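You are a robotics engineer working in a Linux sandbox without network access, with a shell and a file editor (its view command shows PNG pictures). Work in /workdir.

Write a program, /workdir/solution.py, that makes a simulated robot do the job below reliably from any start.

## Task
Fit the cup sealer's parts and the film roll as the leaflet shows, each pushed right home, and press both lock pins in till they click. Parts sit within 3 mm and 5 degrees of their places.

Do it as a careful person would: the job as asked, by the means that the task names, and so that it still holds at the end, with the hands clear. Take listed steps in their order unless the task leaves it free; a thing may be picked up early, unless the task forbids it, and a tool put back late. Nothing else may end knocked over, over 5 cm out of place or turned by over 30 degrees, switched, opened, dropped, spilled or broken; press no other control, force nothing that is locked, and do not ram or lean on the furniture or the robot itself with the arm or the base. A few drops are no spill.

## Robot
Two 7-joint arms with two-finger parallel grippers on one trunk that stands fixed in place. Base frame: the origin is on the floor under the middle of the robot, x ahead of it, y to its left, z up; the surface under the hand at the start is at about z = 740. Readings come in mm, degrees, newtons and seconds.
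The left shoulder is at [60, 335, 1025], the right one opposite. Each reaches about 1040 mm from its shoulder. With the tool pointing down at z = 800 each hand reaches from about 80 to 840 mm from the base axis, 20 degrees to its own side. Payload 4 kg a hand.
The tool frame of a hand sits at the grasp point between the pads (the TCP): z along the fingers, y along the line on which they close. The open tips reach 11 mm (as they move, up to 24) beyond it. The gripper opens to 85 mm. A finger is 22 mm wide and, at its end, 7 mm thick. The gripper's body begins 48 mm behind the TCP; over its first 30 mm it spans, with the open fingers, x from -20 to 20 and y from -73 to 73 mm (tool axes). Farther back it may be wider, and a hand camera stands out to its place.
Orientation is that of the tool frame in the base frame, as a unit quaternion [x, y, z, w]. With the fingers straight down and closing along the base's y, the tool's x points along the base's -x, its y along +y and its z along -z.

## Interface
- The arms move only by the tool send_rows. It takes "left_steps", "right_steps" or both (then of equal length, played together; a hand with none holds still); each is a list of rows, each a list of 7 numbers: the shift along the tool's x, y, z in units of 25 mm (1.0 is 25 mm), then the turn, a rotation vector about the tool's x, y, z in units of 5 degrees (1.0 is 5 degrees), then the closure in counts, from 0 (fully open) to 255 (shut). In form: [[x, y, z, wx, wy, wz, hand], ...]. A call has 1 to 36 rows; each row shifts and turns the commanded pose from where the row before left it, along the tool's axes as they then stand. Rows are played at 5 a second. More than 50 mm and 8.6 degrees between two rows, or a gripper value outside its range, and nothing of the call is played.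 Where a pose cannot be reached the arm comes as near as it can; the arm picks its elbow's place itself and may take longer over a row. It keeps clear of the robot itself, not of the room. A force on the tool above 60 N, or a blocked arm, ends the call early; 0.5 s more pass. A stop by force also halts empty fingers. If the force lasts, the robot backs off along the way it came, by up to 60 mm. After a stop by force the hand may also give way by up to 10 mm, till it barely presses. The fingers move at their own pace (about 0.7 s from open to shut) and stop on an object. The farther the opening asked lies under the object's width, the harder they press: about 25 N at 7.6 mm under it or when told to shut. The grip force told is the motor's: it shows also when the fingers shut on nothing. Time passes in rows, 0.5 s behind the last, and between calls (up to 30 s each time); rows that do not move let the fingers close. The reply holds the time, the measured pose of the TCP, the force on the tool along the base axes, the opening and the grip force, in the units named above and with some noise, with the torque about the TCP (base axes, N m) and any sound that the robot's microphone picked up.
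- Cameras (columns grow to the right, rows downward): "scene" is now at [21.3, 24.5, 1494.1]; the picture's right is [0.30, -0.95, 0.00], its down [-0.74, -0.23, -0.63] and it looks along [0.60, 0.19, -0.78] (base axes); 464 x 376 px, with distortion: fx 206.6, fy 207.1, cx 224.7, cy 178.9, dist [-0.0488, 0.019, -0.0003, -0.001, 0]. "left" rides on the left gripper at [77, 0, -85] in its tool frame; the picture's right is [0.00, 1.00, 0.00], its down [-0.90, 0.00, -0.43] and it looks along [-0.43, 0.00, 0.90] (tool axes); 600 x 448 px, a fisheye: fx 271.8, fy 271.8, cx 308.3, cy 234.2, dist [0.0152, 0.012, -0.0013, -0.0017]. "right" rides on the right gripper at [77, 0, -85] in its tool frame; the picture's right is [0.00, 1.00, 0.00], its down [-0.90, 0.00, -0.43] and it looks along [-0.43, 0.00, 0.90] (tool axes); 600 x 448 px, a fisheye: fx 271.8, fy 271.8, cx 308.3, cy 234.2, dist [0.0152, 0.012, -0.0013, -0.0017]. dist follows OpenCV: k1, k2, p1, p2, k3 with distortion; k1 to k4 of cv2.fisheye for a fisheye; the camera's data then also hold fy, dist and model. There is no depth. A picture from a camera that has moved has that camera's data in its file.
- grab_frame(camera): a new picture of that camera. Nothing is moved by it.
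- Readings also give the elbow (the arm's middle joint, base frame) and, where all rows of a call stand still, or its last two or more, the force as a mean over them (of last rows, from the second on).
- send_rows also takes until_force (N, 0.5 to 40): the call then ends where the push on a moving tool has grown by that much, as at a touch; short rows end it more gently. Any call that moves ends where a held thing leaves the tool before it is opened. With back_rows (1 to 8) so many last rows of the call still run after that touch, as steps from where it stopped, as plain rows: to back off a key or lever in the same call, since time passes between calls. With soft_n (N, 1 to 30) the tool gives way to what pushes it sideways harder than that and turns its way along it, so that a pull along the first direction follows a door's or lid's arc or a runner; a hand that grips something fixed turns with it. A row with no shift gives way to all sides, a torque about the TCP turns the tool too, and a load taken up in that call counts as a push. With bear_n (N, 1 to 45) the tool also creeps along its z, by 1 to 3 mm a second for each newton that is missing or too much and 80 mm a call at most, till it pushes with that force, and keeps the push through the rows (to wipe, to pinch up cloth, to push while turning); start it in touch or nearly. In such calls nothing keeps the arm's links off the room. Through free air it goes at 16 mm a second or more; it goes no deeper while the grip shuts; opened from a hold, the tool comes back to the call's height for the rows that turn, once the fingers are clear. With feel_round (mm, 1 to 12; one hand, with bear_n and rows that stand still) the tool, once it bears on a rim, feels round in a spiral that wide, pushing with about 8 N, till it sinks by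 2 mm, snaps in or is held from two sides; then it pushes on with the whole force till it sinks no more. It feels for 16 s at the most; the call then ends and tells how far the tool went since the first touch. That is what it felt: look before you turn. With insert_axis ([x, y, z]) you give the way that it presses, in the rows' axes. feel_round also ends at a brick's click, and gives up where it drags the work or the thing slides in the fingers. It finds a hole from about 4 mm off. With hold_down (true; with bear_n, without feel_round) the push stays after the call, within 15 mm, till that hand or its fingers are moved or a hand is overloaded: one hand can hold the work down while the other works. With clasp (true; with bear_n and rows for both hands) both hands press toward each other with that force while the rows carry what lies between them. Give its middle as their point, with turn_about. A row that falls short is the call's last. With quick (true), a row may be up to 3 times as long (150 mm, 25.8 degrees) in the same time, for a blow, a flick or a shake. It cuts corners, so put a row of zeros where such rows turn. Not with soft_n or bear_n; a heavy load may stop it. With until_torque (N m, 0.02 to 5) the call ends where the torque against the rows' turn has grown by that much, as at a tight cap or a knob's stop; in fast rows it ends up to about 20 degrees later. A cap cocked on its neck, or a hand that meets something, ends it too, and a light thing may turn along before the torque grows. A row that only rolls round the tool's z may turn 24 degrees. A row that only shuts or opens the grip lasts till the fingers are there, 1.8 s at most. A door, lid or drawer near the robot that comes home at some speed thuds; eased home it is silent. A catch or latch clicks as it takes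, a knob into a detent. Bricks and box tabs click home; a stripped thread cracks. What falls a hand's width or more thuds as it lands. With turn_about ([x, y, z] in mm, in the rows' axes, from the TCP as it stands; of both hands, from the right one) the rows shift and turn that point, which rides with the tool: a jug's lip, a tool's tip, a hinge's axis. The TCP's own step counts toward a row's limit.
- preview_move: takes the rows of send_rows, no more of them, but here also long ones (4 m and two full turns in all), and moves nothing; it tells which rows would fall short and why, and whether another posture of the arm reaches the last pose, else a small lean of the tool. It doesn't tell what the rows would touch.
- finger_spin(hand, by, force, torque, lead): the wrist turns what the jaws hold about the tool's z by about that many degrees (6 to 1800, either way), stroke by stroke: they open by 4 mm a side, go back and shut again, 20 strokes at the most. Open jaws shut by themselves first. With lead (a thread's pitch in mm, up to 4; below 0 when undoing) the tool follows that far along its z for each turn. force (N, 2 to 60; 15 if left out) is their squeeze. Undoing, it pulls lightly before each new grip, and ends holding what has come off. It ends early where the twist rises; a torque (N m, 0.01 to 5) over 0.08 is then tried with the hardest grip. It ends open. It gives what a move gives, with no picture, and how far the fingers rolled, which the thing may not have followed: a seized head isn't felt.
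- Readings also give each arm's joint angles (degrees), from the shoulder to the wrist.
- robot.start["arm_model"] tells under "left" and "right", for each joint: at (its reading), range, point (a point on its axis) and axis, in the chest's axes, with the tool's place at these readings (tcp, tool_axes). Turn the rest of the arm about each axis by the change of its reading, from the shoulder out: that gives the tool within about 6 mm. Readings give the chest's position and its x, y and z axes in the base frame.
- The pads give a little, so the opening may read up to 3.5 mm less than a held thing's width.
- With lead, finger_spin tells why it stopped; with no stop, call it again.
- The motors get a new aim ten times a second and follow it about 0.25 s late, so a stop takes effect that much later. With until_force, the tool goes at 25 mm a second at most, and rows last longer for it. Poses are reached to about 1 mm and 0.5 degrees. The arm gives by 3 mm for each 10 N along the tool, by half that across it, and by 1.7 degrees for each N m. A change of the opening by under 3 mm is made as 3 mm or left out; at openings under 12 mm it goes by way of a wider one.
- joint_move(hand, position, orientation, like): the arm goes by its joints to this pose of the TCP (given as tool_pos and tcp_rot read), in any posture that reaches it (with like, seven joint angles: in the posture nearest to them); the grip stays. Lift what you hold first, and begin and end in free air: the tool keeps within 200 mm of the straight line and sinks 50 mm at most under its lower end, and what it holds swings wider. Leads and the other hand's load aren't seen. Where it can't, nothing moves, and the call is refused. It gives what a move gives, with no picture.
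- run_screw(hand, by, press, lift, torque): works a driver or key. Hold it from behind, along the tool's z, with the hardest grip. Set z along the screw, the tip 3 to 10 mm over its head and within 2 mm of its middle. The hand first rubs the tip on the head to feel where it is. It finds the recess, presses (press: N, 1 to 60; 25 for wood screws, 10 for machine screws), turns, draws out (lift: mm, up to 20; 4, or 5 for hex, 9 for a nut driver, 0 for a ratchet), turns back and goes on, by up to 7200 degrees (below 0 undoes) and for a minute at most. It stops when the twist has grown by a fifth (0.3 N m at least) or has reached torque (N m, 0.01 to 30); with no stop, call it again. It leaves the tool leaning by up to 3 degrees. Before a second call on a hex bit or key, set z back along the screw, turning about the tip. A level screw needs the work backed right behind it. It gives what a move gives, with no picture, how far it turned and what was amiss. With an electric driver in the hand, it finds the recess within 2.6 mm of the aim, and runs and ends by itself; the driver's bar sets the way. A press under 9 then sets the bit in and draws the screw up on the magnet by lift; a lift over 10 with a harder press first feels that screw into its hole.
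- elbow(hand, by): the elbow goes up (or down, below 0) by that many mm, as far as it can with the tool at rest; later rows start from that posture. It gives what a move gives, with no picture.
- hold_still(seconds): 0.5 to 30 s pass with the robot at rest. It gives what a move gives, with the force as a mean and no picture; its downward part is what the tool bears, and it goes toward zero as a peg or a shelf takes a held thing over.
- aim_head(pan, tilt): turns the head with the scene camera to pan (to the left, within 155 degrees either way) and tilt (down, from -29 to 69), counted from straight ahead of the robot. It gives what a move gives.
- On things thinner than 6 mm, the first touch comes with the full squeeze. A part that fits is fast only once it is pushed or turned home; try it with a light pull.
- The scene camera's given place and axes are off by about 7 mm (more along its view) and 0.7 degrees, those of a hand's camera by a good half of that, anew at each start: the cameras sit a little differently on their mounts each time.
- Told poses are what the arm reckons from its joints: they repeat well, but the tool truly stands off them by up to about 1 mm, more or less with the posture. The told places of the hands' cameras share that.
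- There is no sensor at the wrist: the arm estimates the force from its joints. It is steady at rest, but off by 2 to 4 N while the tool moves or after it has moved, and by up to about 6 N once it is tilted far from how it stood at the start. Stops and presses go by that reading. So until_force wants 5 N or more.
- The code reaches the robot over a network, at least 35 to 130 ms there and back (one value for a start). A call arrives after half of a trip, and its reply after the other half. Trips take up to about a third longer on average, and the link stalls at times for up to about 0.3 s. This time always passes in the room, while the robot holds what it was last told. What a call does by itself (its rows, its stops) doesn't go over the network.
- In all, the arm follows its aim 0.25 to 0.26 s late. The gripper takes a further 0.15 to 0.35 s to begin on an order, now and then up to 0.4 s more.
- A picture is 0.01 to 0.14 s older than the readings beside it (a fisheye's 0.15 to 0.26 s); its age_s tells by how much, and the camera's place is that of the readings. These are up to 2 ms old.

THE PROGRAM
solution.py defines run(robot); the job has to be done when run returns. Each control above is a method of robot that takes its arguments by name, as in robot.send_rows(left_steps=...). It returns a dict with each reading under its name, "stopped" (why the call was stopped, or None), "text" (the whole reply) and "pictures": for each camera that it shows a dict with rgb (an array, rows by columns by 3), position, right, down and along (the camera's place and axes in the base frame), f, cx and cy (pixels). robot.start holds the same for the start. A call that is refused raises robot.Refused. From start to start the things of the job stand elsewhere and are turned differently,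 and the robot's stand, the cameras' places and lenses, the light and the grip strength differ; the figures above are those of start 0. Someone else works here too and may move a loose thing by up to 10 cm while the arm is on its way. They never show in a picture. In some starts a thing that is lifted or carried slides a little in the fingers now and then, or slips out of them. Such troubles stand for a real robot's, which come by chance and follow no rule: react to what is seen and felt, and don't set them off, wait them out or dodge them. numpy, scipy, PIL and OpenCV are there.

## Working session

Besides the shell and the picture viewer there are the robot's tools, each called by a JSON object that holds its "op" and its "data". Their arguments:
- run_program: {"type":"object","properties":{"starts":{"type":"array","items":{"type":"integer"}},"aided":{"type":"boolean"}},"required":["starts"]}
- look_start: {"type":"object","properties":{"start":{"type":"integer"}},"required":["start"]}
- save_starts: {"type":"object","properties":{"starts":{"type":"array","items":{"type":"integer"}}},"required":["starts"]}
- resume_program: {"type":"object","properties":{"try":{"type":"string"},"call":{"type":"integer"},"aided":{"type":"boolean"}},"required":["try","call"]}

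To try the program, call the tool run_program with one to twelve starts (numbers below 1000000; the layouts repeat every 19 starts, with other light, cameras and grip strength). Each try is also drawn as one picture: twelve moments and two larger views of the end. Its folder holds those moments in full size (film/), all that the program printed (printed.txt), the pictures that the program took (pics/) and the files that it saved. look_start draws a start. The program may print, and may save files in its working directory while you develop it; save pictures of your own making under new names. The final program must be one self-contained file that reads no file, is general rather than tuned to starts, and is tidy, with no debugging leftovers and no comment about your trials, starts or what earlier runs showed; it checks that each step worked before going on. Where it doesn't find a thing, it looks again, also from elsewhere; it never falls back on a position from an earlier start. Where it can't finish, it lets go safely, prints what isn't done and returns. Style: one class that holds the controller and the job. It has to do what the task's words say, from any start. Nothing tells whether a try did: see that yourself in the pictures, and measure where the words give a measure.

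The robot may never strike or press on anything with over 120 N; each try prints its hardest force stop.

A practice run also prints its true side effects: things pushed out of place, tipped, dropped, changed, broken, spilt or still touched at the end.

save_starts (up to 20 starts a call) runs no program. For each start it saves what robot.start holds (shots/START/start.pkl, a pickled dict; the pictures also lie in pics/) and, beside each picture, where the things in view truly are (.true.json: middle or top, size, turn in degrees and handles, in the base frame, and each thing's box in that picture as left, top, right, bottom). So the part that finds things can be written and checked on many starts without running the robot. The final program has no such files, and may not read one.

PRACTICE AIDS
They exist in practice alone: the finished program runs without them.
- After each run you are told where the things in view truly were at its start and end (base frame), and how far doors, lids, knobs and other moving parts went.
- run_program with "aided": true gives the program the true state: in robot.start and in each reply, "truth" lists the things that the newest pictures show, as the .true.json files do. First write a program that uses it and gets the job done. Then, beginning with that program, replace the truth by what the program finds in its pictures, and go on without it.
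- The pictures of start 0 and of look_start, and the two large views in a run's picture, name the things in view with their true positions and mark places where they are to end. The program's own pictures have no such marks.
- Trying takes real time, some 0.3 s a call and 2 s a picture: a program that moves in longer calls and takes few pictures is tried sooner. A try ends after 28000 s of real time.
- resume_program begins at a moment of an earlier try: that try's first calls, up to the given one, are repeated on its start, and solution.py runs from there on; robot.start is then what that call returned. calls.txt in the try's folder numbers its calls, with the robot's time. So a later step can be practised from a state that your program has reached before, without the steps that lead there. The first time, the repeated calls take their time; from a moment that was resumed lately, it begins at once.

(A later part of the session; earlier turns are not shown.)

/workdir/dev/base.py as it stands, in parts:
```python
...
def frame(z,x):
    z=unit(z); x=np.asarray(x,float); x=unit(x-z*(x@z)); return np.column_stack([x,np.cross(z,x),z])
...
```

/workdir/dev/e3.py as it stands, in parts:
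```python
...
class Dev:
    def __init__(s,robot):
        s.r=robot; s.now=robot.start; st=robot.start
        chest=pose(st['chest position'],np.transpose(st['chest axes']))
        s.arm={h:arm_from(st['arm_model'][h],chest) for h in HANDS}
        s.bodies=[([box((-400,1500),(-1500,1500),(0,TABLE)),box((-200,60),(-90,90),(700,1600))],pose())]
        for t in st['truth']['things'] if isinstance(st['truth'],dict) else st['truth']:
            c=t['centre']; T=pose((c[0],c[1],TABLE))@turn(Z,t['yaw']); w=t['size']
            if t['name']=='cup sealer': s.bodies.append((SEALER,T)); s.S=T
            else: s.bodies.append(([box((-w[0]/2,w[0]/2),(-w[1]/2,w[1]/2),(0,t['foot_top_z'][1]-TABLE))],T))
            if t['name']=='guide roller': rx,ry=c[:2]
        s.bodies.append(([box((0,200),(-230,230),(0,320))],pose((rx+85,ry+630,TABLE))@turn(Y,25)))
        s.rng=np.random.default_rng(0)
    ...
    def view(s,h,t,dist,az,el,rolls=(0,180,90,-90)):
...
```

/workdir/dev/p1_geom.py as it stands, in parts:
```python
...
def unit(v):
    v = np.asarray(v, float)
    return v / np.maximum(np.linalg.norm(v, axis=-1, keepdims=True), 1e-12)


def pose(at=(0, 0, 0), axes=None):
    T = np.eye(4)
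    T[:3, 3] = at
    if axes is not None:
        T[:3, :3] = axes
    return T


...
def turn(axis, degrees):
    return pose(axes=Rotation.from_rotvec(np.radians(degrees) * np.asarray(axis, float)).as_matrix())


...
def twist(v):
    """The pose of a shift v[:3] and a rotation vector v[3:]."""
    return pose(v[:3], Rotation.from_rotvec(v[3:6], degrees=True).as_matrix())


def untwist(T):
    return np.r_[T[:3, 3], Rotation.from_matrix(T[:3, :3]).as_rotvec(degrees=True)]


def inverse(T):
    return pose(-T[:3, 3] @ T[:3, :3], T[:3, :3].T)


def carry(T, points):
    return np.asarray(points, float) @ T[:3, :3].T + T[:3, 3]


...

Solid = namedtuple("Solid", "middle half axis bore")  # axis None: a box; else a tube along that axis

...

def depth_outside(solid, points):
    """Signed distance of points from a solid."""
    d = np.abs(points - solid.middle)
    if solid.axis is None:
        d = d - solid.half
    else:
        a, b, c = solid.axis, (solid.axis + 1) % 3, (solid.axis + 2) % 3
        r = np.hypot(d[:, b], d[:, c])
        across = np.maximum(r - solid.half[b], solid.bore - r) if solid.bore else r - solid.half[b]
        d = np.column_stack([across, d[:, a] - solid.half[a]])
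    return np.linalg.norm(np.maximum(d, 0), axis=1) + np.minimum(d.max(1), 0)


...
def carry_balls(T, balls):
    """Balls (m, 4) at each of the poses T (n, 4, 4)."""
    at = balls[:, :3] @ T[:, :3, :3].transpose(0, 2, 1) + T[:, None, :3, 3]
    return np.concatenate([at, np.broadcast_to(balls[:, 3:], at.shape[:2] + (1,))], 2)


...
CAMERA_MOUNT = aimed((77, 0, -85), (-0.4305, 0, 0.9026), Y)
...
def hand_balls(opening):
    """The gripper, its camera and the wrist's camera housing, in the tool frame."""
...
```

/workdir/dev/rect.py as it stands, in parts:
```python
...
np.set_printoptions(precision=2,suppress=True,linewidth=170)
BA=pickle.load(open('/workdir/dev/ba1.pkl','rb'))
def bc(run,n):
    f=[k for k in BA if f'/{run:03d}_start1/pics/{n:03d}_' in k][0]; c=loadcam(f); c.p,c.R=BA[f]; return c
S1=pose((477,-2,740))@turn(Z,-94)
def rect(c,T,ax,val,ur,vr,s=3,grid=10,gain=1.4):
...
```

View /tmp/a.png

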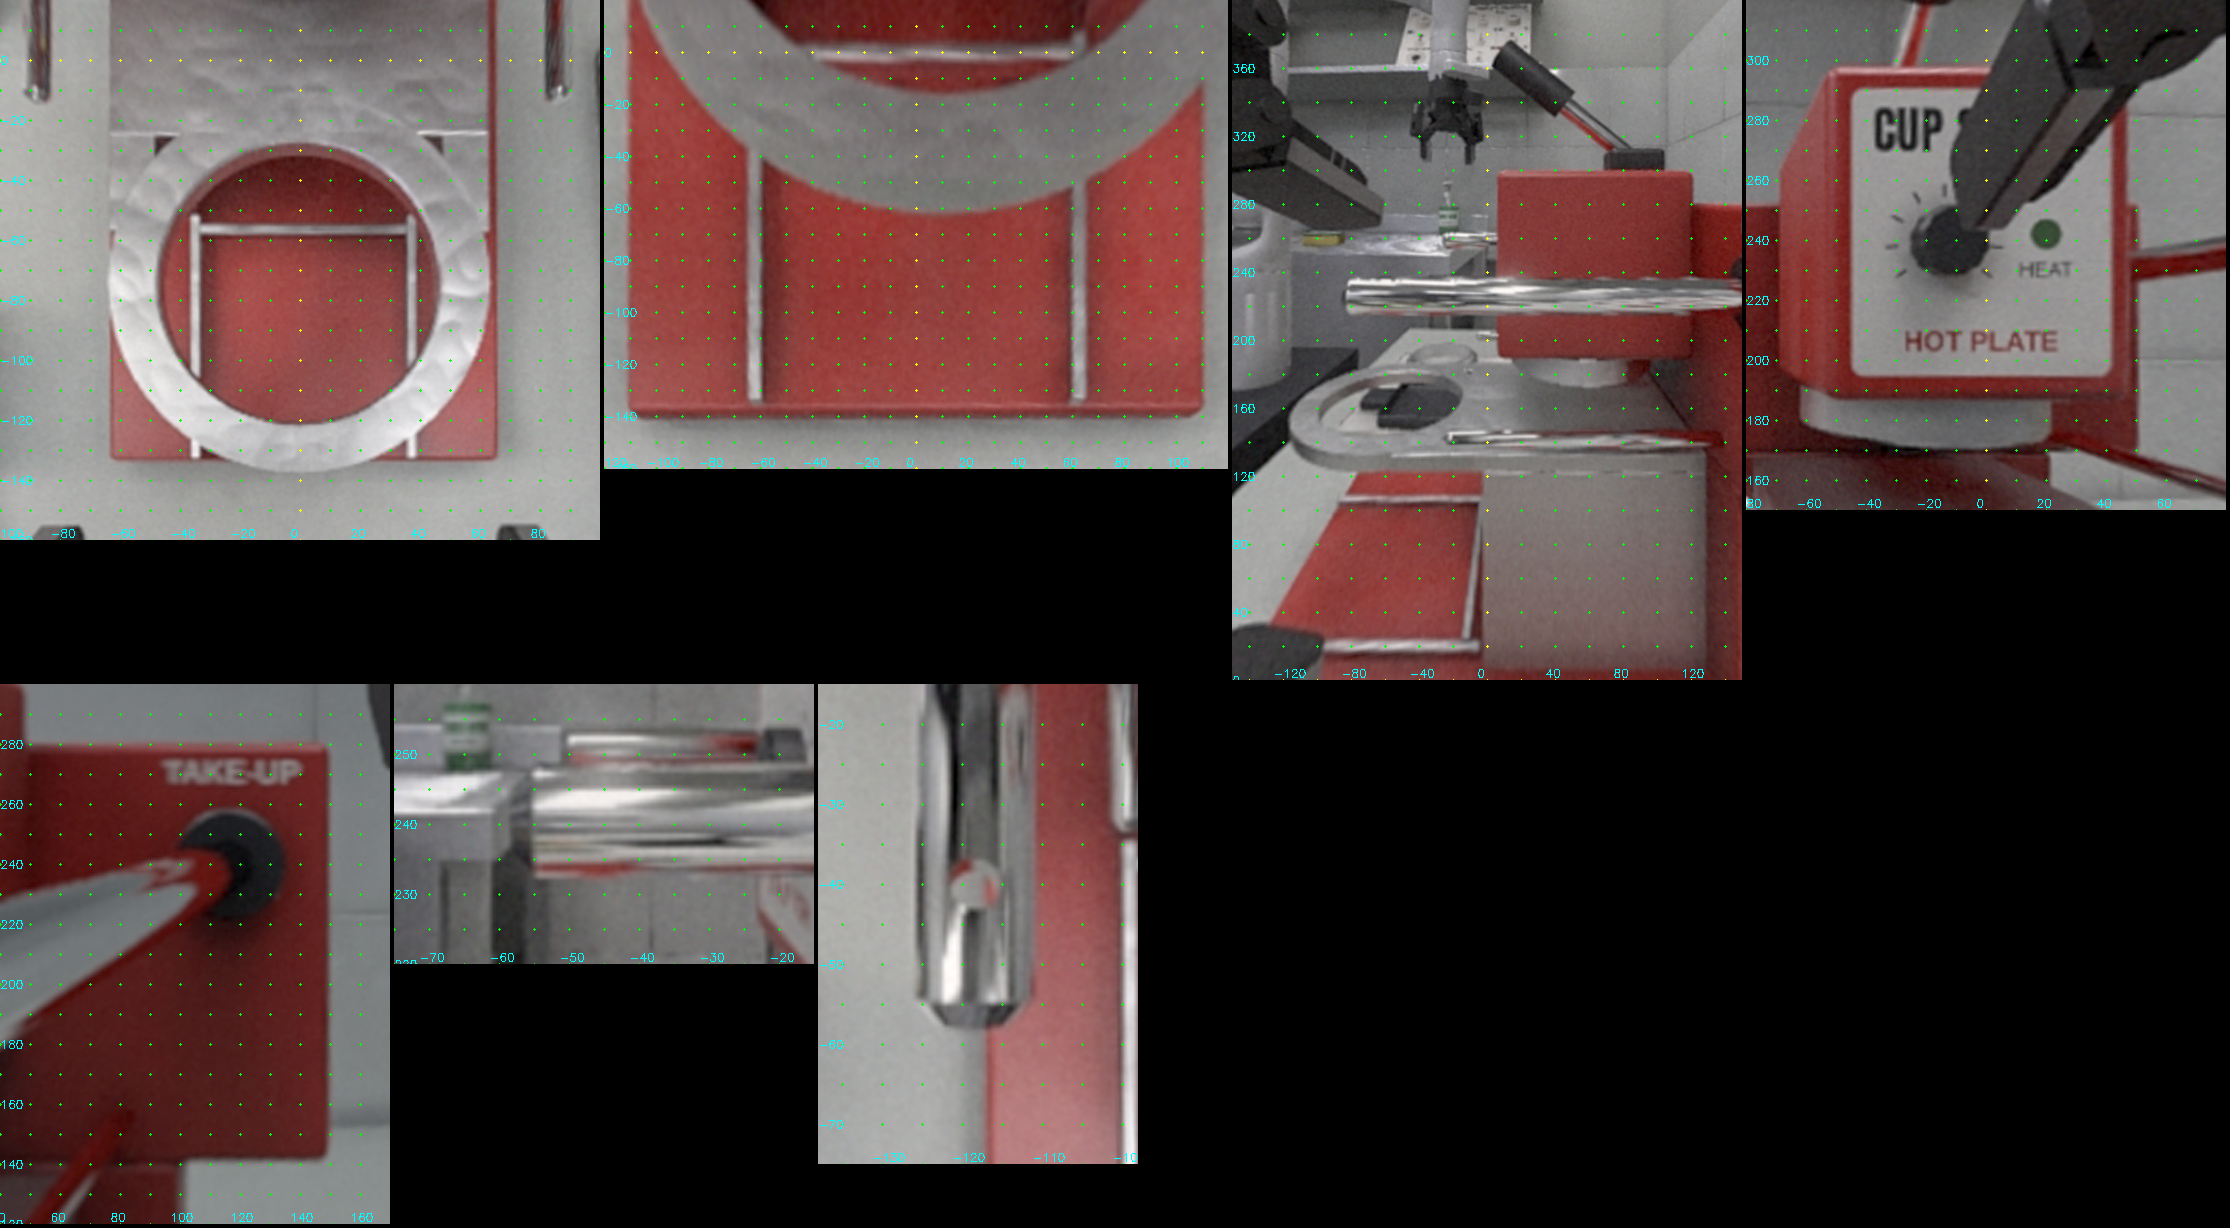

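```bash
cd /workdir/dev; python3 - <<'EOF'
s=open('p1_geom.py').read()
old=s[s.index('Solid = namedtuple'):s.index('def depth_outside')]
new='''# A box (axis None) or a tube along an axis. Its tint is the mix of colours by which its outline is sought,
# blunt the radius of a box's edges, and creases tells whether the rims of a tube's ends show against itself.
Solid = namedtuple("Solid", "middle half axis bore tint blunt creases")
RED, BLUE, YELLOW, ORANGE = (1, -0.5, -0.5), (-0.8, -0.2, 1), (0.5, 0.5, -1), (1, 0, -1)
DARK, PALE, ANY = (-0.33, -0.33, -0.33), (-0.6, 0.6, 0.6), (0, 0, 0)


def box(x, y, z, tint=None, blunt=0.0):
    ends = np.array([x, y, z], float)
    return Solid(ends.mean(1), np.abs(ends[:, 1] - ends[:, 0]) / 2, None, 0.0, tint, blunt, False)


def tube(radius, span, bore=0.0, tint=None, axis=2, at=(0, 0, 0), creases=False):
    middle, half = np.array(at, float), np.full(3, float(radius))
    middle[axis], half[axis] = np.mean(span), abs(span[1] - span[0]) / 2
    return Solid(middle, half, axis, bore, tint, 0.0, creases)


'''
open('p1_geom.py','w').write(s.replace(old,new))
EOF
cat > p2_vis.py <<'EOF'


# ---------------------------------------------------------------- cameras and outline fitting

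# A picture with the camera's told pose and its lens; balls stand for the parts of the robot that may block it.
View = namedtuple("View", "camera rgb pose focal middle dist fisheye balls")


def view_of(camera, picture, balls):
    axes = Rotation.from_matrix(np.column_stack([picture[k] for k in ("right", "down", "along")])).as_matrix()
    rgb = np.asarray(picture["rgb"], np.float32)
    grey = rgb.mean(2)
    neutral = rgb[(grey > np.percentile(grey, 40)) & (np.ptp(rgb, axis=2) < 0.35 * grey + 1)]
    cast = np.median(neutral / (neutral.mean(1, keepdims=True) + 1e-3), 0) if len(neutral) > 100 else 1
    return View(camera, (rgb / cast).astype(np.float32), pose(picture["position"], axes),
                np.array([picture["f"], picture.get("fy", picture["f"])]), np.array([picture["cx"], picture["cy"]]),
                np.array(picture["dist"], float), picture["model"] == "fisheye", balls)


def bend(view, t):
    """The lens's radial stretch at an angle (fisheye) or a tangent t from its axis."""
    k = view.dist if view.fisheye else (view.dist[0], view.dist[1], view.dist[4], 0)
    t = t * t
    return 1 + t * (k[0] + t * (k[1] + t * (k[2] + t * k[3])))


def project(view, points):
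    """Pixels of points in the camera's frame."""
    r = np.hypot(points[..., 0], points[..., 1]) + 1e-9
    t = np.minimum(np.arctan2(r, points[..., 2]), 1.4)
    t = t if view.fisheye else np.tan(t)
    return points[..., :2] * (t * bend(view, t) / r)[..., None] * view.focal + view.middle


def rays(view, pixels):
    """Directions of pixels in the camera's frame."""
    flat = (np.asarray(pixels, float) - view.middle) / view.focal
    t = r = np.linalg.norm(flat, axis=-1, keepdims=True) + 1e-9
    for _ in range(8):
        t = r / bend(view, t)
    t = t if view.fisheye else np.arctan(t)
    return np.concatenate([flat / r * np.sin(t), np.cos(t)], -1)


def in_picture(view, pixels, border=4):
    size = np.array(view.rgb.shape[1::-1])
    inside = ((pixels > border) & (pixels < size - 1 - border)).all(-1)
    if view.fisheye:
        inside &= np.linalg.norm((pixels - view.middle) / view.focal, axis=-1) < 1.08 - border / view.focal[0]
    return inside


def sample(image, pixels):
    flat = pixels.reshape(-1, pixels.shape[-2], 2).astype(np.float32)
    got = cv2.remap(image, flat, None, cv2.INTER_LINEAR, borderMode=cv2.BORDER_REPLICATE)
    return got.reshape(pixels.shape[:-1] + image.shape[2:])


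def blocked(solids, eye, points):
    """Which points the solids hide from the eye."""
    way = points - eye
    way = np.where(np.abs(way) < 1e-9, 1e-9, way)
    hit = np.zeros(len(points), bool)
    for s in solids:
        start = eye - s.middle
        t0, t1 = (-s.half - start) / way, (s.half - start) / way
        enter, leave = np.maximum(np.minimum(t0, t1).max(1), 0), np.minimum(np.maximum(t0, t1).min(1), 1)
        i = np.flatnonzero(enter < leave)
        if s.axis is None or not len(i):
            hit[i] = True
            continue
        flat = [(s.axis + 1) % 3, (s.axis + 2) % 3]
        o, d = start[flat], way[i][:, flat]
        dd = (d * d).sum(1)
        nearest = -(d @ o) / dd
        off = o @ o - nearest ** 2 * dd
        outer, inner = (np.sqrt(np.maximum(r * r - off, 0) / dd) for r in (s.half[flat[0]], s.bore))
        enter, leave = np.maximum(enter[i], nearest - outer), np.minimum(leave[i], nearest + outer)
        hit[i] |= (enter < leave) & ((enter < nearest - inner) | (leave > nearest + inner))
    return hit


def behind_balls(balls, eye, points):
    way = points - eye
    length = np.linalg.norm(way, axis=1, keepdims=True)
    to = balls[:, :3] - eye
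    along = np.clip(way / length @ to.T, 0, length)
    return ((to * to).sum(1) - 2 * along * (way / length @ to.T) + along ** 2 < balls[:, 3] ** 2).any(1)


def solid_outline(s, eye, spacing):
    """Stretches of a solid's outline as the eye sees it: points, tangents, outward ways, and if it is a crease."""
    def spread(half):
        n = int(2 * half / spacing)
        return ((np.arange(n) + 0.5) / max(n, 1) * 2 - 1)[:, None] * half

    axes, to_eye = np.eye(3), eye - s.middle
    if s.axis is None:
        facing = np.sign(to_eye) * (np.abs(to_eye) > s.half - s.blunt)
        for a, i, j in ((a, i, j) for a in range(3) for i in (-1, 1) for j in (-1, 1)):
            b, c = (a + 1) % 3, (a + 2) % 3
            if (facing[b] == i) != (facing[c] == j):
                corner = (axes[b] * i + axes[c] * j) * (s.half - s.blunt)
                out = unit(np.cross(axes[a], to_eye - corner))
                out = out * np.sign(out @ (axes[b] * i + axes[c] * j))
                yield corner + out * s.blunt + spread(s.half[a] - s.blunt - 1) * axes[a], axes[a], out, False
        return
    axis, radius = axes[s.axis], s.half[(s.axis + 1) % 3]
    across = to_eye - axis * to_eye[s.axis] + 1e-6 * axes[(s.axis + 1) % 3]
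    u, v = unit(across), np.cross(axis, unit(across))
    for r, side in ((radius, 1), (s.bore, -1))[:1 + (s.bore > 0)]:
        around = spread(np.pi * r) / r
        spoke = np.cos(around) * u + np.sin(around) * v
        for end in (-1, 1):
            at = spoke * r + axis * end * s.half[s.axis]
            wall, cap = side * ((to_eye - at) * spoke).sum(1) > 0, end * to_eye[s.axis] > s.half[s.axis]
            out = unit(np.cross(np.cross(axis, spoke), to_eye - at))
            out = out * np.sign((out * (side * spoke + end * axis)).sum(1, keepdims=True))
            for keep, crease in ((wall != cap, side < 0), (wall & cap & s.creases, True)):
                if s.creases or not crease or s.tint == PALE:
                    yield at[keep], np.cross(axis, spoke[keep]), out[keep], crease and s.tint != PALE
    share = radius / np.linalg.norm(across)
    for side in (-1, 1) if share < 1 else ():
        out = share * u + side * np.sqrt(1 - share ** 2) * v
        yield out * radius + spread(s.half[s.axis]) * axis, axis, out, False


def outline(view, eye_pose, solids, T, others=(), spacing=5.0):
    """The visible outline of a body at the pose T, about every so many pixels.

    Gives the points in the body's frame, their pixels, their outward ways in the picture, tints and solids."""
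    into_eye = inverse(eye_pose) @ T
    eye = inverse(into_eye)[:3, 3]
    parts = []
    for i, s in enumerate(solids):
        step = max(spacing * np.linalg.norm(eye - s.middle) / view.focal[0], 1.0)
        for at, tangent, out, crease in solid_outline(s, eye, step) if s.tint else ():
            parts.append(np.hstack([np.broadcast_to(c, (len(at), np.shape(c)[-1]))
                                    for c in (at + s.middle, tangent, out, ANY if crease else s.tint, [i])]))
    rows = np.vstack(parts + [np.zeros((0, 13))])
    rows = rows[in_picture(view, project(view, carry(into_eye, rows[:, :3])))]
    rows = rows[~blocked(solids, eye, rows[:, :3] + 0.6 * rows[:, 6:9] + 0.6 * unit(eye - rows[:, :3]))]
    for other, place in others:
        local = inverse(place) @ T
        near = rows[:, :3] + 4 * unit(eye - rows[:, :3])
        rows = rows[~blocked(other, carry(local, eye), carry(local, near))]
    rows = rows[~behind_balls(view.balls, view.pose[:3, 3], carry(view.pose @ into_eye, rows[:, :3]))]
    pixels, along, out = (project(view, carry(into_eye, rows[:, :3] + 0.2 * d)) for d in (0, rows[:, 3:6], rows[:, 6:9]))
    normal = unit((along - pixels)[:, ::-1] * (1, -1))
    normal *= np.sign((normal * (out - pixels)).sum(1, keepdims=True))
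    return rows[:, :3], pixels, normal, rows[:, 9:12], rows[:, 12].astype(int)


def edge_offsets(view, pixels, normal, tint, reach):
    """How far along its normal the edge of each outline point lies in the picture, and how clear it is."""
    if not len(pixels):
        return np.zeros(0), np.zeros(0)
    steps = np.arange(-np.ceil(reach) - 2, np.ceil(reach) + 2.1, 0.5)
    spots = pixels[:, None] + steps[:, None] * normal[:, None]
    profile = np.mean([sample(view.rgb, spots + side * normal[:, None, ::-1] * (1, -1)) for side in (-1.5, 0, 1.5)], 0)
    slope = -2 * ndimage.gaussian_filter1d(profile, 1.6, axis=1, order=1, mode="nearest")
    score = np.where(tint.any(1)[:, None], (slope * tint[:, None]).sum(2), np.linalg.norm(slope, axis=2) * 0.6)
    light = ndimage.uniform_filter1d(profile.mean(2), 9, axis=1, mode="nearest") + 25
    before, at, after = score[:, :-2], score[:, 1:-1], score[:, 2:]
    clear = at / light[:, 1:-1]
    peaks = (at >= before) & (at > after) & (np.abs(steps[1:-1]) <= reach)
    worth = np.where(peaks, np.sqrt(np.maximum(clear, 0)) * np.exp(-0.7 * (steps[1:-1] / reach) ** 2), 0)
    row, best = np.arange(len(pixels)), worth.argmax(1)
    before, at, after = before[row, best], at[row, best], after[row, best]
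    offset = steps[1:-1][best] + 0.25 * (before - after) / np.minimum(before - 2 * at + after, -1e-6)
    return offset, np.where(worth[row, best] > 0, np.clip((clear[row, best] - 0.012) / 0.025, 0, 1), 0)


# One body in one picture: place(x) gives the poses of the camera and of the body for the unknowns x.
Sight = namedtuple("Sight", "view solids place others")
Fit = namedtuple("Fit", "x spread shares counts")


def fit_outlines(sights, sigma, reaches=(10, 6, 3, 2), start=None):
    """Finds the unknowns, expected within sigma of zero, that lay the outlines on the pictures' edges.

    Also gives their covariance, and for each sight the share and the number of outline points that lie well."""
    sigma = np.asarray(sigma, float)
    x = np.zeros(len(sigma)) if start is None else np.array(start, float)
    for reach in reaches:
        found = []
        for s in sights:
            points, pixels, normal, tint, _ = outline(s.view, s.place(x)[0], s.solids, s.place(x)[1], s.others)
            offset, clear = edge_offsets(s.view, pixels, normal, tint, reach)
            found.append((points, pixels + offset[:, None] * normal, normal, clear))

        def misses(v):
            return np.concatenate([((project(s.view, carry(inverse(eye) @ T, points)) - goal) * normal).sum(1)
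                                   for s, (points, goal, normal, _) in zip(sights, found) for eye, T in [s.place(v)]])

        miss, clear = misses(x), np.concatenate([f[3] for f in found])
        J = np.column_stack([(misses(x + d) - miss) / 0.01 for d in 0.01 * np.eye(len(x))])
        step = np.zeros(len(x))
        for scale in np.geomspace(reach / 2, max(reach / 8, 0.4), 8):
            weight = clear / (1 + ((miss + J @ step) / scale) ** 2) ** 2 / max(scale, 1.0) ** 2
            normal_matrix = J.T @ (J * weight[:, None]) + np.diag(sigma ** -2)
            step = -np.linalg.solve(normal_matrix, J.T @ (weight * miss) + x / sigma ** 2)
        x = x + step
    good = np.split((np.abs(miss + J @ step) < 1.0) & (clear > 0.3), np.cumsum([len(f[0]) for f in found])[:-1])
    return Fit(x, np.linalg.inv(normal_matrix), np.array([g.mean() if len(g) else 0 for g in good]),
               np.array([g.sum() for g in good]))
EOF
cat > dv.py <<'EOF'
import sys,json,pickle,glob
exec(open('/workdir/dev/p1_geom.py').read()+open('/workdir/dev/p2_vis.py').read())
np.set_printoptions(precision=2,suppress=True,linewidth=170)
BA=pickle.load(open('/workdir/dev/ba1.pkl','rb'))
def own_balls(T,opening=85.2):
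    b=hand_balls(opening); b=b[(b[:,0]<30)&(b[:,2]>-100)]+(0,0,0,3); return carry_balls((T@inverse(CAMERA_MOUNT))[None],b)[0]
def lv(f,opening=85.2):
    p=json.load(open(f[:-4]+'.json')); p['rgb']=cv2.imread(f)[:,:,::-1]
    v=view_of(f.split('_')[-1][:-4],p,np.zeros((0,4)))
    return v._replace(balls=own_balls(v.pose,opening)) if v.fisheye else v
def bv(run,n):
    f=[k for k in BA if f'/{run:03d}_start1/pics/{n:03d}_' in k][0]; return lv(f),pose(*BA[f])
def draw(v,eye,solids,T,others=(),s=2,im=None,reach=3):
    if im is None: im=cv2.resize((255*np.clip(v.rgb/255,0,1)**0.7).astype('u1')[:,:,::-1],None,fx=s,fy=s,interpolation=cv2.INTER_CUBIC)
    P,px,n,t,_=outline(v,eye,solids,T,others); o,c=edge_offsets(v,px,n,t,reach)
    for p,oo,cc in zip(px,o,c): cv2.circle(im,tuple(np.round((p+.5)*s-.5).astype(int).tolist()),1,(0,255,0) if cc>.3 and abs(oo)<1 else (255,0,255) if cc>.3 else (255,160,0),-1)
    return im
def crop(im,v,eye,p,r,s=2):
    c=np.round(project(v,carry(inverse(eye),p))*s).astype(int); im=np.pad(im,((r,r),(r,r),(0,0))); c=np.clip(c,0,np.array(im.shape[1::-1])-2*r); return im[c[1]:c[1]+2*r,c[0]:c[0]+2*r]
def tile(ims,cols,out='/tmp/a.png'):
    rows=[]
    for i in range(0,len(ims),cols):
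        r=ims[i:i+cols]; H=max(m.shape[0] for m in r); rows.append(np.hstack([np.pad(m,((0,H-m.shape[0]),(0,4),(0,0))) for m in r]))
    W=max(r.shape[1] for r in rows); cv2.imwrite(out,np.vstack([np.pad(r,((0,4),(0,W-r.shape[1]),(0,0))) for r in rows]))
def fit_dims(build,par,views,T0,free=(1,1,0,0,0,1),reaches=(8,5,3,2,2,2),campose=True,others=(),sig=3):
    names=list(par); x=np.array([par[k] for k in names],float); x0=x.copy(); T=T0.copy(); eyes=[e.copy() for v,e in views]; dc=np.zeros((len(views),6))
    for reach in reaches:
        sol=build(dict(zip(names,x))); rows=[];r=[];w=[]; n=len(x)+6+6*len(views)
        for k,(v,e0) in enumerate(views):
            e=e0@twist(dc[k]); P,px,nr,t,si=outline(v,e,sol,T,others,3); o,c=edge_offsets(v,px,nr,t,reach)
            if not len(P): continue
            J=np.zeros((len(P),n)); f=lambda e,T,P:((project(v,carry(inverse(e)@T,P))-px)*nr).sum(1)
            mid=np.array([s.middle for s in sol])[si]; hf=np.array([s.half for s in sol])[si]; ax=np.array([-1 if s.axis is None else s.axis for s in sol])[si]; bo=np.array([s.bore for s in sol])[si]
            rad=np.sqrt(np.maximum(((P-mid)**2).sum(1)-np.take_along_axis(P-mid,np.maximum(ax,0)[:,None],1)[:,0]**2,0)); isb=(ax>=0)&(np.abs(rad-bo)<1e-3)&(bo>0)
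            for j in range(len(x)):
                s2=build(dict(zip(names,x+0.01*np.eye(len(x))[j]))); m2=np.array([s.middle for s in s2])[si]; h2=np.array([s.half for s in s2])[si]; b2=np.array([s.bore for s in s2])[si]
                sc=h2/hf; 
                for i in np.flatnonzero(isb): a=sc[i,ax[i]]; sc[i]=b2[i]/bo[i]; sc[i,ax[i]]=a
                J[:,j]=f(e,T,m2+(P-mid)*sc)/0.01
            for j in range(6):
                d=twist(0.01*np.eye(6)[j]); J[:,len(x)+j]=f(e,T@d,P)/0.01*free[j]; J[:,len(x)+6+6*k+j]=f(e@d,T,P)/0.01
            rows.append(J); r.append(-o); w.append(c)
        J=np.vstack(rows); r=np.concatenate(r); w0=np.concatenate(w); sg=np.r_[np.full(len(x),sig),np.full(6,10.),np.tile(np.array([.15,.15,.15,.025,.025,.025])*(1 if campose else 1e-3),len(views))]
        cur=np.r_[x-x0,np.zeros(6),dc.ravel()]; st=np.zeros(n)
        for sc in np.geomspace(reach/2,max(reach/8,.4),8):
            w=w0/(1+((r+J@st)/sc)**2)**2; N=J.T@(J*w[:,None])+np.diag(sg**-2); st=-np.linalg.solve(N,J.T@(w*r)+cur/sg**2)
        x=x+st[:len(x)]; T=T@twist(st[len(x):len(x)+6]); dc+=st[len(x)+6:].reshape(-1,6)
    sd=np.sqrt(np.diag(np.linalg.inv(N)))
    print(' '.join(f'{k}={a:.2f}({b:.2f})' for k,a,b in zip(names,x,sd))); print('pose',untwist(T),'med',np.median(np.abs(r+J@st)[w0>.3]))
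    return dict(zip(names,x)),T,[(v,e@twist(d)) for (v,e),d in zip(views,dc)]
EOF
cat > m1.py <<'EOF'
from dv import *
par=dict(bx=110,by=140,bz=12,px=150,py=128,pz0=142,pz1=280,cx=100,cy=128,hx=50,hy0=8,hy1=120,hz0=188,hz1=298,lx=43,lz0=196,lz1=290,ly=7.5,
 ry=-74,ro=65,ri=48.5,rz0=132,rz1=144,sx=118,sz=240,sr=8,st=-55,cr=18,cy0=123,ax=82,az=155,ar=4,at=-16,rx0=58,rx1=62,rz=18,ry0=-132,sy0=-4,sy1=0,wx=64,wy=-2)
def build(p):
    g=type('o',(),p); pm=(-1,1)
    return [box((-g.bx,g.bx),(-g.by,g.by),(0,g.bz),RED,2),box((-g.px,g.px),(g.py,g.by),(g.pz0,g.pz1),RED,2),box((-g.cx,g.cx),(g.cy,g.by),(g.bz,g.pz0),RED,2),
    box((-g.hx,g.hx),(g.hy0,g.hy1),(g.hz0,g.hz1),RED,3),box((-g.lx,g.lx),(g.ly,g.ly+.2),(g.lz0,g.lz1),PALE),
    tube(g.ro,(g.rz0,g.rz1),g.ri,PALE,at=(0,g.ry,0)),box((-g.ro,g.ro),(-25,128),(g.rz0,g.rz1)),box((-g.wx,g.wx),(g.wy,128),(12,132)),
    tube(46,(174,188),at=(0,64,0)),tube(13,(-6,8),axis=1,at=(-10,0,240)),box((-12,12),(-5,105),(298,400)),box((-40,40),(120,128),(200,280)),box((-58,58),(g.sy0,g.sy1),(12,g.rz),PALE,1)]+\
    [s for k in pm for s in (tube(g.sr,(g.st,123),0,ANY,1,(k*g.sx,0,g.sz)),tube(g.cr,(g.cy0,128),0,(-1,.5,.2),1,(k*g.sx,0,g.sz)),tube(g.ar,(g.at,128),0,ANY,1,(k*g.ax,0,g.az)),
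      box((k*g.rx0,k*g.rx1),(g.ry0,0),(12,g.rz),PALE,1),box((k*50,k*65),(-58,-25),(g.rz0,g.rz1)))]
views=[bv(5,n) for n in (8,13,18,23,27,31,34,39,45,52,86,91,95,100,103,107,110,119,123)]+[bv(3,n) for n in (48,52,55,59,65,69)]+[bv(4,n) for n in (44,47,95,98)]
if __name__=='__main__':
    p,T,views=fit_dims(build,par,views,pose((477,-2,740))@turn(Z,-94),(1,1,1,0,0,1))
    pickle.dump(T,open('S1.pkl','wb'))
    tile([draw(*views[k],build(p),T,s=1.5)[:560,60:-60] for k in (2,11,9,14)],2)
EOF
time python3 m1.py
```

```text
bx=109.77(0.06) by=139.41(0.08) bz=6.08(0.22) px=149.46(0.07) py=126.38(0.22) pz0=132.58(0.23) pz1=270.89(0.17) cx=99.82(0.11) cy=126.72(0.52) hx=51.83(0.06) hy0=5.51(0.12) hy1=123.88(0.23) hz0=177.65(0.18) hz1=290.79(0.18) lx=43.85(0.05) lz0=185.02(0.16) lz1=282.20(0.18) ly=5.63(0.11) ry=-71.77(0.09) ro=65.90(0.05) ri=49.54(0.04) rz0=127.56(0.16) rz1=129.03(0.16) sx=118.19(0.04) sz=230.91(0.15) sr=7.87(0.02) st=-54.26(0.12) cr=17.65(0.08) cy0=120.53(0.19) ax=82.16(0.05) az=147.20(0.16) ar=3.87(0.03) at=-18.01(0.21) rx0=57.31(0.06) rx1=61.86(0.07) rz=15.57(0.23) ry0=-132.00(3.00) sy0=-14.02(0.13) sy1=0.41(2.99) wx=64.00(3.00) wy=-2.00(3.00)
pose [476.93  -1.55 749.39  -0.    -0.   -93.95] med 0.26075261627447155
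real	0m13.305s
user	0m16.203s
sys	0m0.842s
```

View /tmp/a.png

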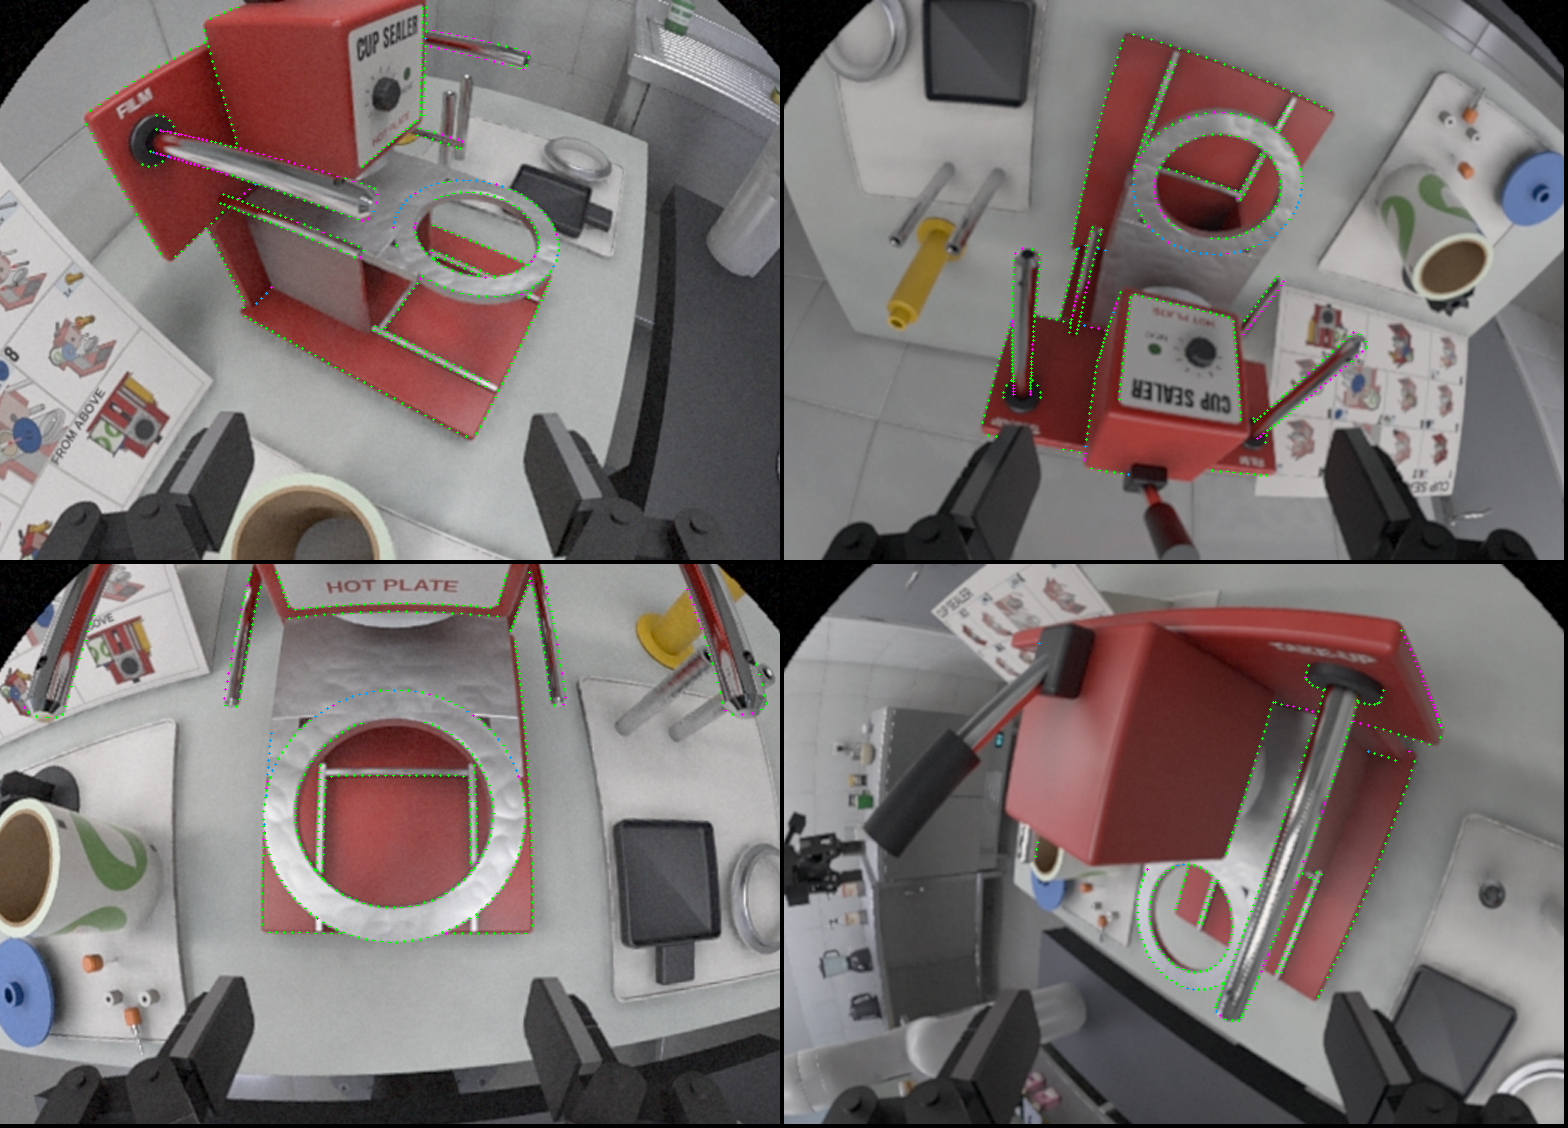

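```bash
cd /workdir/dev; python3 - <<'EOF'
s=open('m1.py').read()
s=s.replace("par=dict(","par=dict(bz0=4,").replace("(0,g.bz)","(g.bz0,g.bz)").replace("bz=12","bz=15.5").replace("(12,g.rz)","(g.bz,g.rz)").replace("rz=18","rz=23").replace("rz0=132,rz1=144","rz0=137,rz1=149").replace("ry=-74,ro=65,ri=48.5","ry=-72,ro=66,ri=49.5").replace("sy0=-4,sy1=0","sy0=-14,sy1=-9").replace("(1,1,1,0,0,1)","(1,1,0,0,0,1),(5,3,2,2,2)").replace("(12,132)","(12,137)").replace("hx=50,hy0=8,hy1=120","hx=52,hy0=5.5,hy1=124").replace("ly=7.5","ly=5.3").replace("(g.ly,g.ly+.2)","(g.hy0-.3,g.hy0-.1)").replace("py=128","py=126").replace("cy=128","cy=126").replace("cy0=123","cy0=120.5").replace("(g.st,123)","(g.st,g.cy0)").replace("(g.ry0,0)","(g.ry0,-2)").replace("box((-12,12),(-5,105),(298,400))","box((-12,12),(70,110),(300,314))")
s=s.replace("    tile([draw(*views[k],build(p),T,s=1.5)[:560,60:-60] for k in (2,11,9,14)],2)","    tile([crop(draw(*views[k],build(p),T,s=3.5),*views[k],carry(T,q),300,3.5) for k,q in ((7,(0,-90,90)),(21,(0,-60,90)),(3,(-90,-50,20)))],3)")
open('m1.py','w').write(s)
EOF
python3 m1.py; python3 -c "
from rect import *
P=lambda x,y,z,a:pose((x,y,z))@turn(Z,a)
tile([rect(bc(5,58),P(297,408,746,0),1,0,(-65,65),(-5,55),4,5),rect(bc(5,63),P(485,384,746,-15),1,0,(-65,65),(-5,85),4,5,1.8),rect(bc(5,135),P(641,-315,740,0),1,0,(-45,45),(-5,160),2.6,10),rect(bc(5,58),P(328,276,746,10),1,0,(-15,15),(-5,50),7,5),rect(bc(4,32),P(260,257,754,97-90),2,0,(-30,30),(-20,20),7,5),
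rect(bc(4,54),P(348,-243,746,-90),2,18,(-65,65),(-85,85),2.7,10,1.8),rect(bc(4,57),P(344,-379,746,-90),2,22,(-65,65),(-65,65),3.4,10),rect(bc(4,5),P(485,384,746,-89),2,75,(-45,45),(-45,45),4.5,5,2),rect(bc(4,74),P(516,-285,746,-90),2,135,(-15,15),(-15,15),9,5),rect(bc(5,130),P(348,-243,746,-90),0,56,(-85,85),(-15,45),3,10,2)],5,'/tmp/b.png')
"
```

```text
bz0=3.71(0.24) bx=108.53(0.08) by=138.84(0.09) bz=21.60(0.16) px=149.45(0.07) py=125.73(0.21) pz0=141.91(0.18) pz1=280.25(0.08) cx=99.91(0.11) cy=126.61(0.57) hx=51.79(0.06) hy0=5.21(0.10) hy1=123.42(0.23) hz0=186.92(0.11) hz1=299.97(0.08) lx=43.84(0.04) lz0=194.44(0.07) lz1=291.43(0.07) ly=5.30(3.00) ry=-72.52(0.11) ro=65.15(0.07) ri=49.55(0.05) rz0=136.87(0.08) rz1=147.28(0.15) sx=118.15(0.04) sz=240.28(0.05) sr=7.85(0.02) st=-54.90(0.12) cr=17.60(0.08) cy0=119.74(0.18) ax=82.17(0.05) az=156.61(0.07) ar=3.87(0.03) at=-18.56(0.22) rx0=57.35(0.07) rx1=61.85(0.07) rz=25.07(0.15) ry0=-132.00(3.00) sy0=-14.73(0.14) sy1=-9.87(0.13) wx=64.00(3.00) wy=-2.00(3.00)
pose [477.53  -1.64 740.    -0.    -0.   -93.93] med 0.29497715040946487Traceback (most recent call last):
  File "<string>", line 4, in <module>
    tile([rect(bc(5,58),P(297,408,746,0),1,0,(-65,65),(-5,55),4,5),rect(bc(5,63),P(485,384,746,-15),1,0,(-65,65),(-5,85),4,5,1.8),rect(bc(5,135),P(641,-315,740,0),1,0,(-45,45),(-5,160),2.6,10),rect(bc(5,58),P(328,276,746,10),1,0,(-15,15),(-5,50),7,5),rect(bc(4,32),P(260,257,754,97-90),2,0,(-30,30),(-20,20),7,5),
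                                                                                                                                                                                                                                                                ~~^^^^^^
  File "/workdir/dev/rect.py", line 7, in bc
    f=[k for k in BA if f'/{run:03d}_start1/pics/{n:03d}_' in k][0]; c=loadcam(f); c.p,c.R=BA[f]; return c
      ~~~~~~~~~~~~~~~~~~~~~~~~~~~~~~~~~~~~~~~~~~~~~~~~~~~~~~~~~~^^^
IndexError: list index out of range
```

View /tmp/a.png

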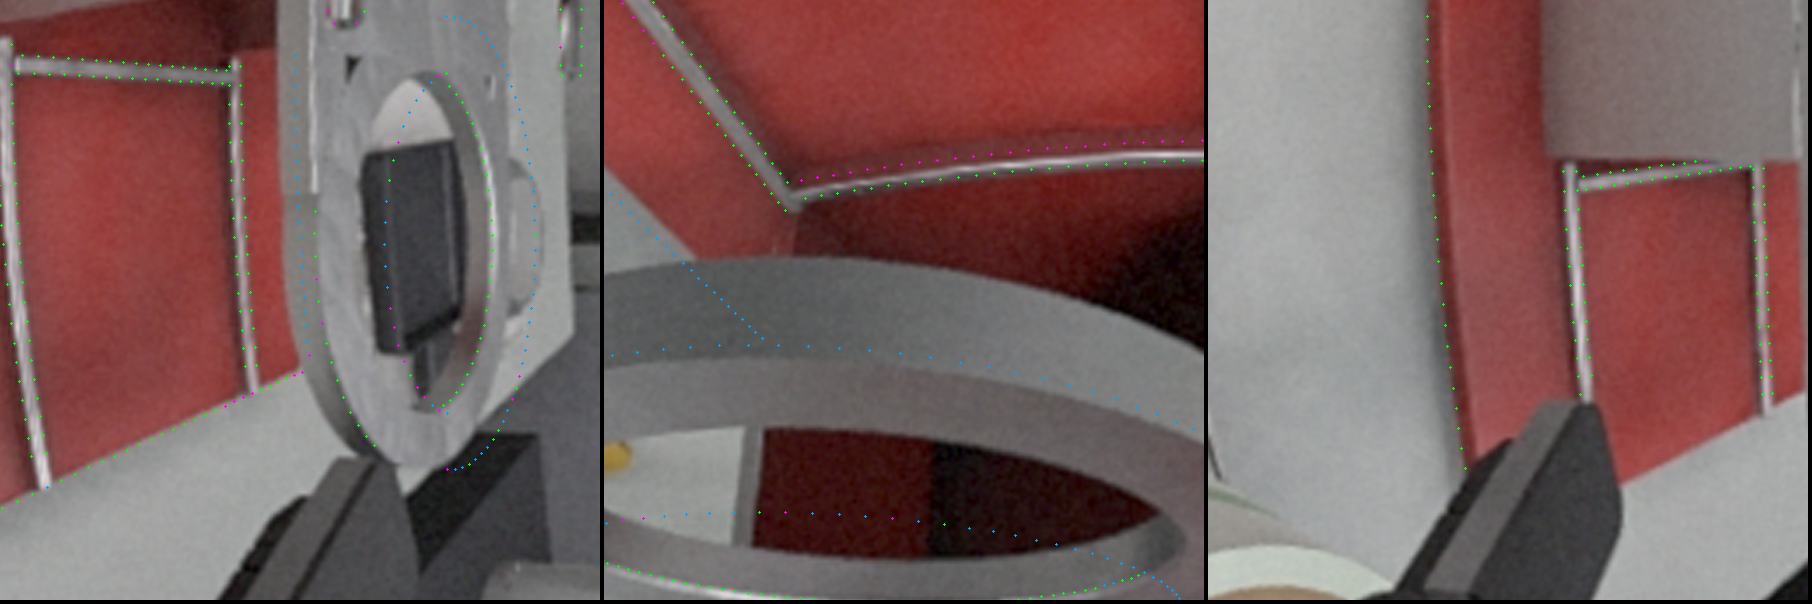

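View /tmp/b.png

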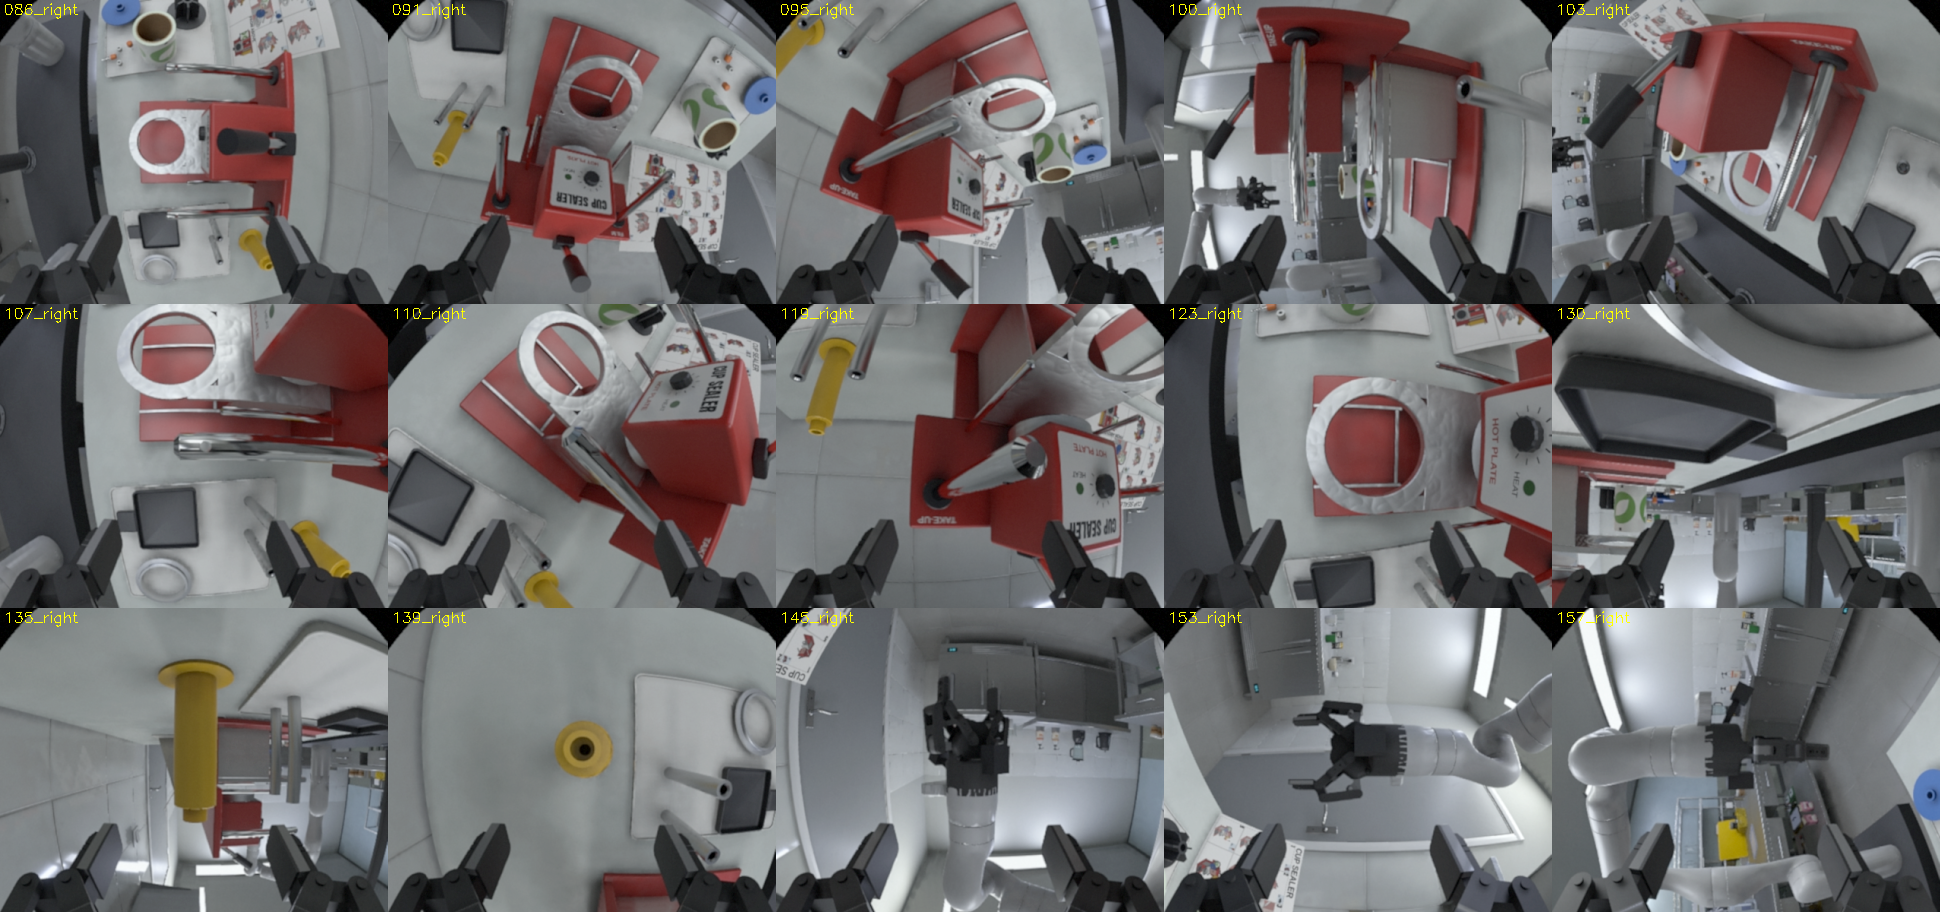

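```bash
cd /workdir/dev; sed -i 's/rz0=137,rz1=149/rz0=126,rz1=138/; s/bz0=4,/bz0=0,/; s/bz=15.5/bz=19/; s/rz=23/rz=25/; s/(12,137)/(12,126)/' m1.py; python3 m1.py; python3 -c "
from rect import *
P=lambda x,y,z,a:pose((x,y,z))@turn(Z,a)
tile([rect(bc(5,58),P(297,408,746,0),1,0,(-65,65),(-5,55),4,5),rect(bc(5,63),P(485,384,746,-15),1,0,(-65,65),(-5,85),4,5,1.8),rect(bc(5,135),P(641,-315,740,0),1,0,(-45,45),(-5,160),2.6,10),rect(bc(5,58),P(328,276,746,10),1,0,(-15,15),(-5,50),7,5),rect(bc(5,52),P(260,257,754,97-90),2,0,(-30,30),(-20,20),7,5),
rect(bc(4,54),P(348,-243,746,-90),2,18,(-65,65),(-85,85),2.7,10,1.8),rect(bc(4,57),P(344,-379,746,-90),2,22,(-65,65),(-65,65),3.4,10),rect(bc(4,5),P(485,384,746,-89),2,75,(-45,45),(-45,45),4.5,5,2),rect(bc(4,74),P(516,-285,746,-90),2,135,(-15,15),(-15,15),9,5),rect(bc(5,130),P(348,-243,746,-90),0,56,(-85,85),(-15,45),2.4,10,2)],5,'/tmp/b.png')
"
```

```text
bz0=4.41(0.24) bx=108.86(0.08) by=138.86(0.09) bz=21.74(0.17) px=149.45(0.07) py=125.84(0.21) pz0=141.90(0.17) pz1=280.26(0.08) cx=99.87(0.11) cy=126.68(0.52) hx=51.77(0.06) hy0=5.24(0.10) hy1=123.47(0.23) hz0=186.88(0.11) hz1=299.96(0.08) lx=43.81(0.04) lz0=194.45(0.07) lz1=291.42(0.07) ly=5.30(3.00) ry=-72.32(0.10) ro=65.91(0.05) ri=49.51(0.05) rz0=127.99(0.08) rz1=138.37(0.08) sx=118.17(0.04) sz=240.29(0.05) sr=7.86(0.02) st=-54.84(0.12) cr=17.60(0.08) cy0=119.77(0.18) ax=82.14(0.05) az=156.59(0.07) ar=3.88(0.03) at=-18.53(0.22) rx0=57.27(0.06) rx1=61.90(0.07) rz=24.97(0.14) ry0=-132.00(3.00) sy0=-14.71(0.14) sy1=-9.73(0.13) wx=64.00(3.00) wy=-2.00(3.00)
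pose [477.49  -1.61 740.    -0.    -0.   -93.94] med 0.27830758988020055
```

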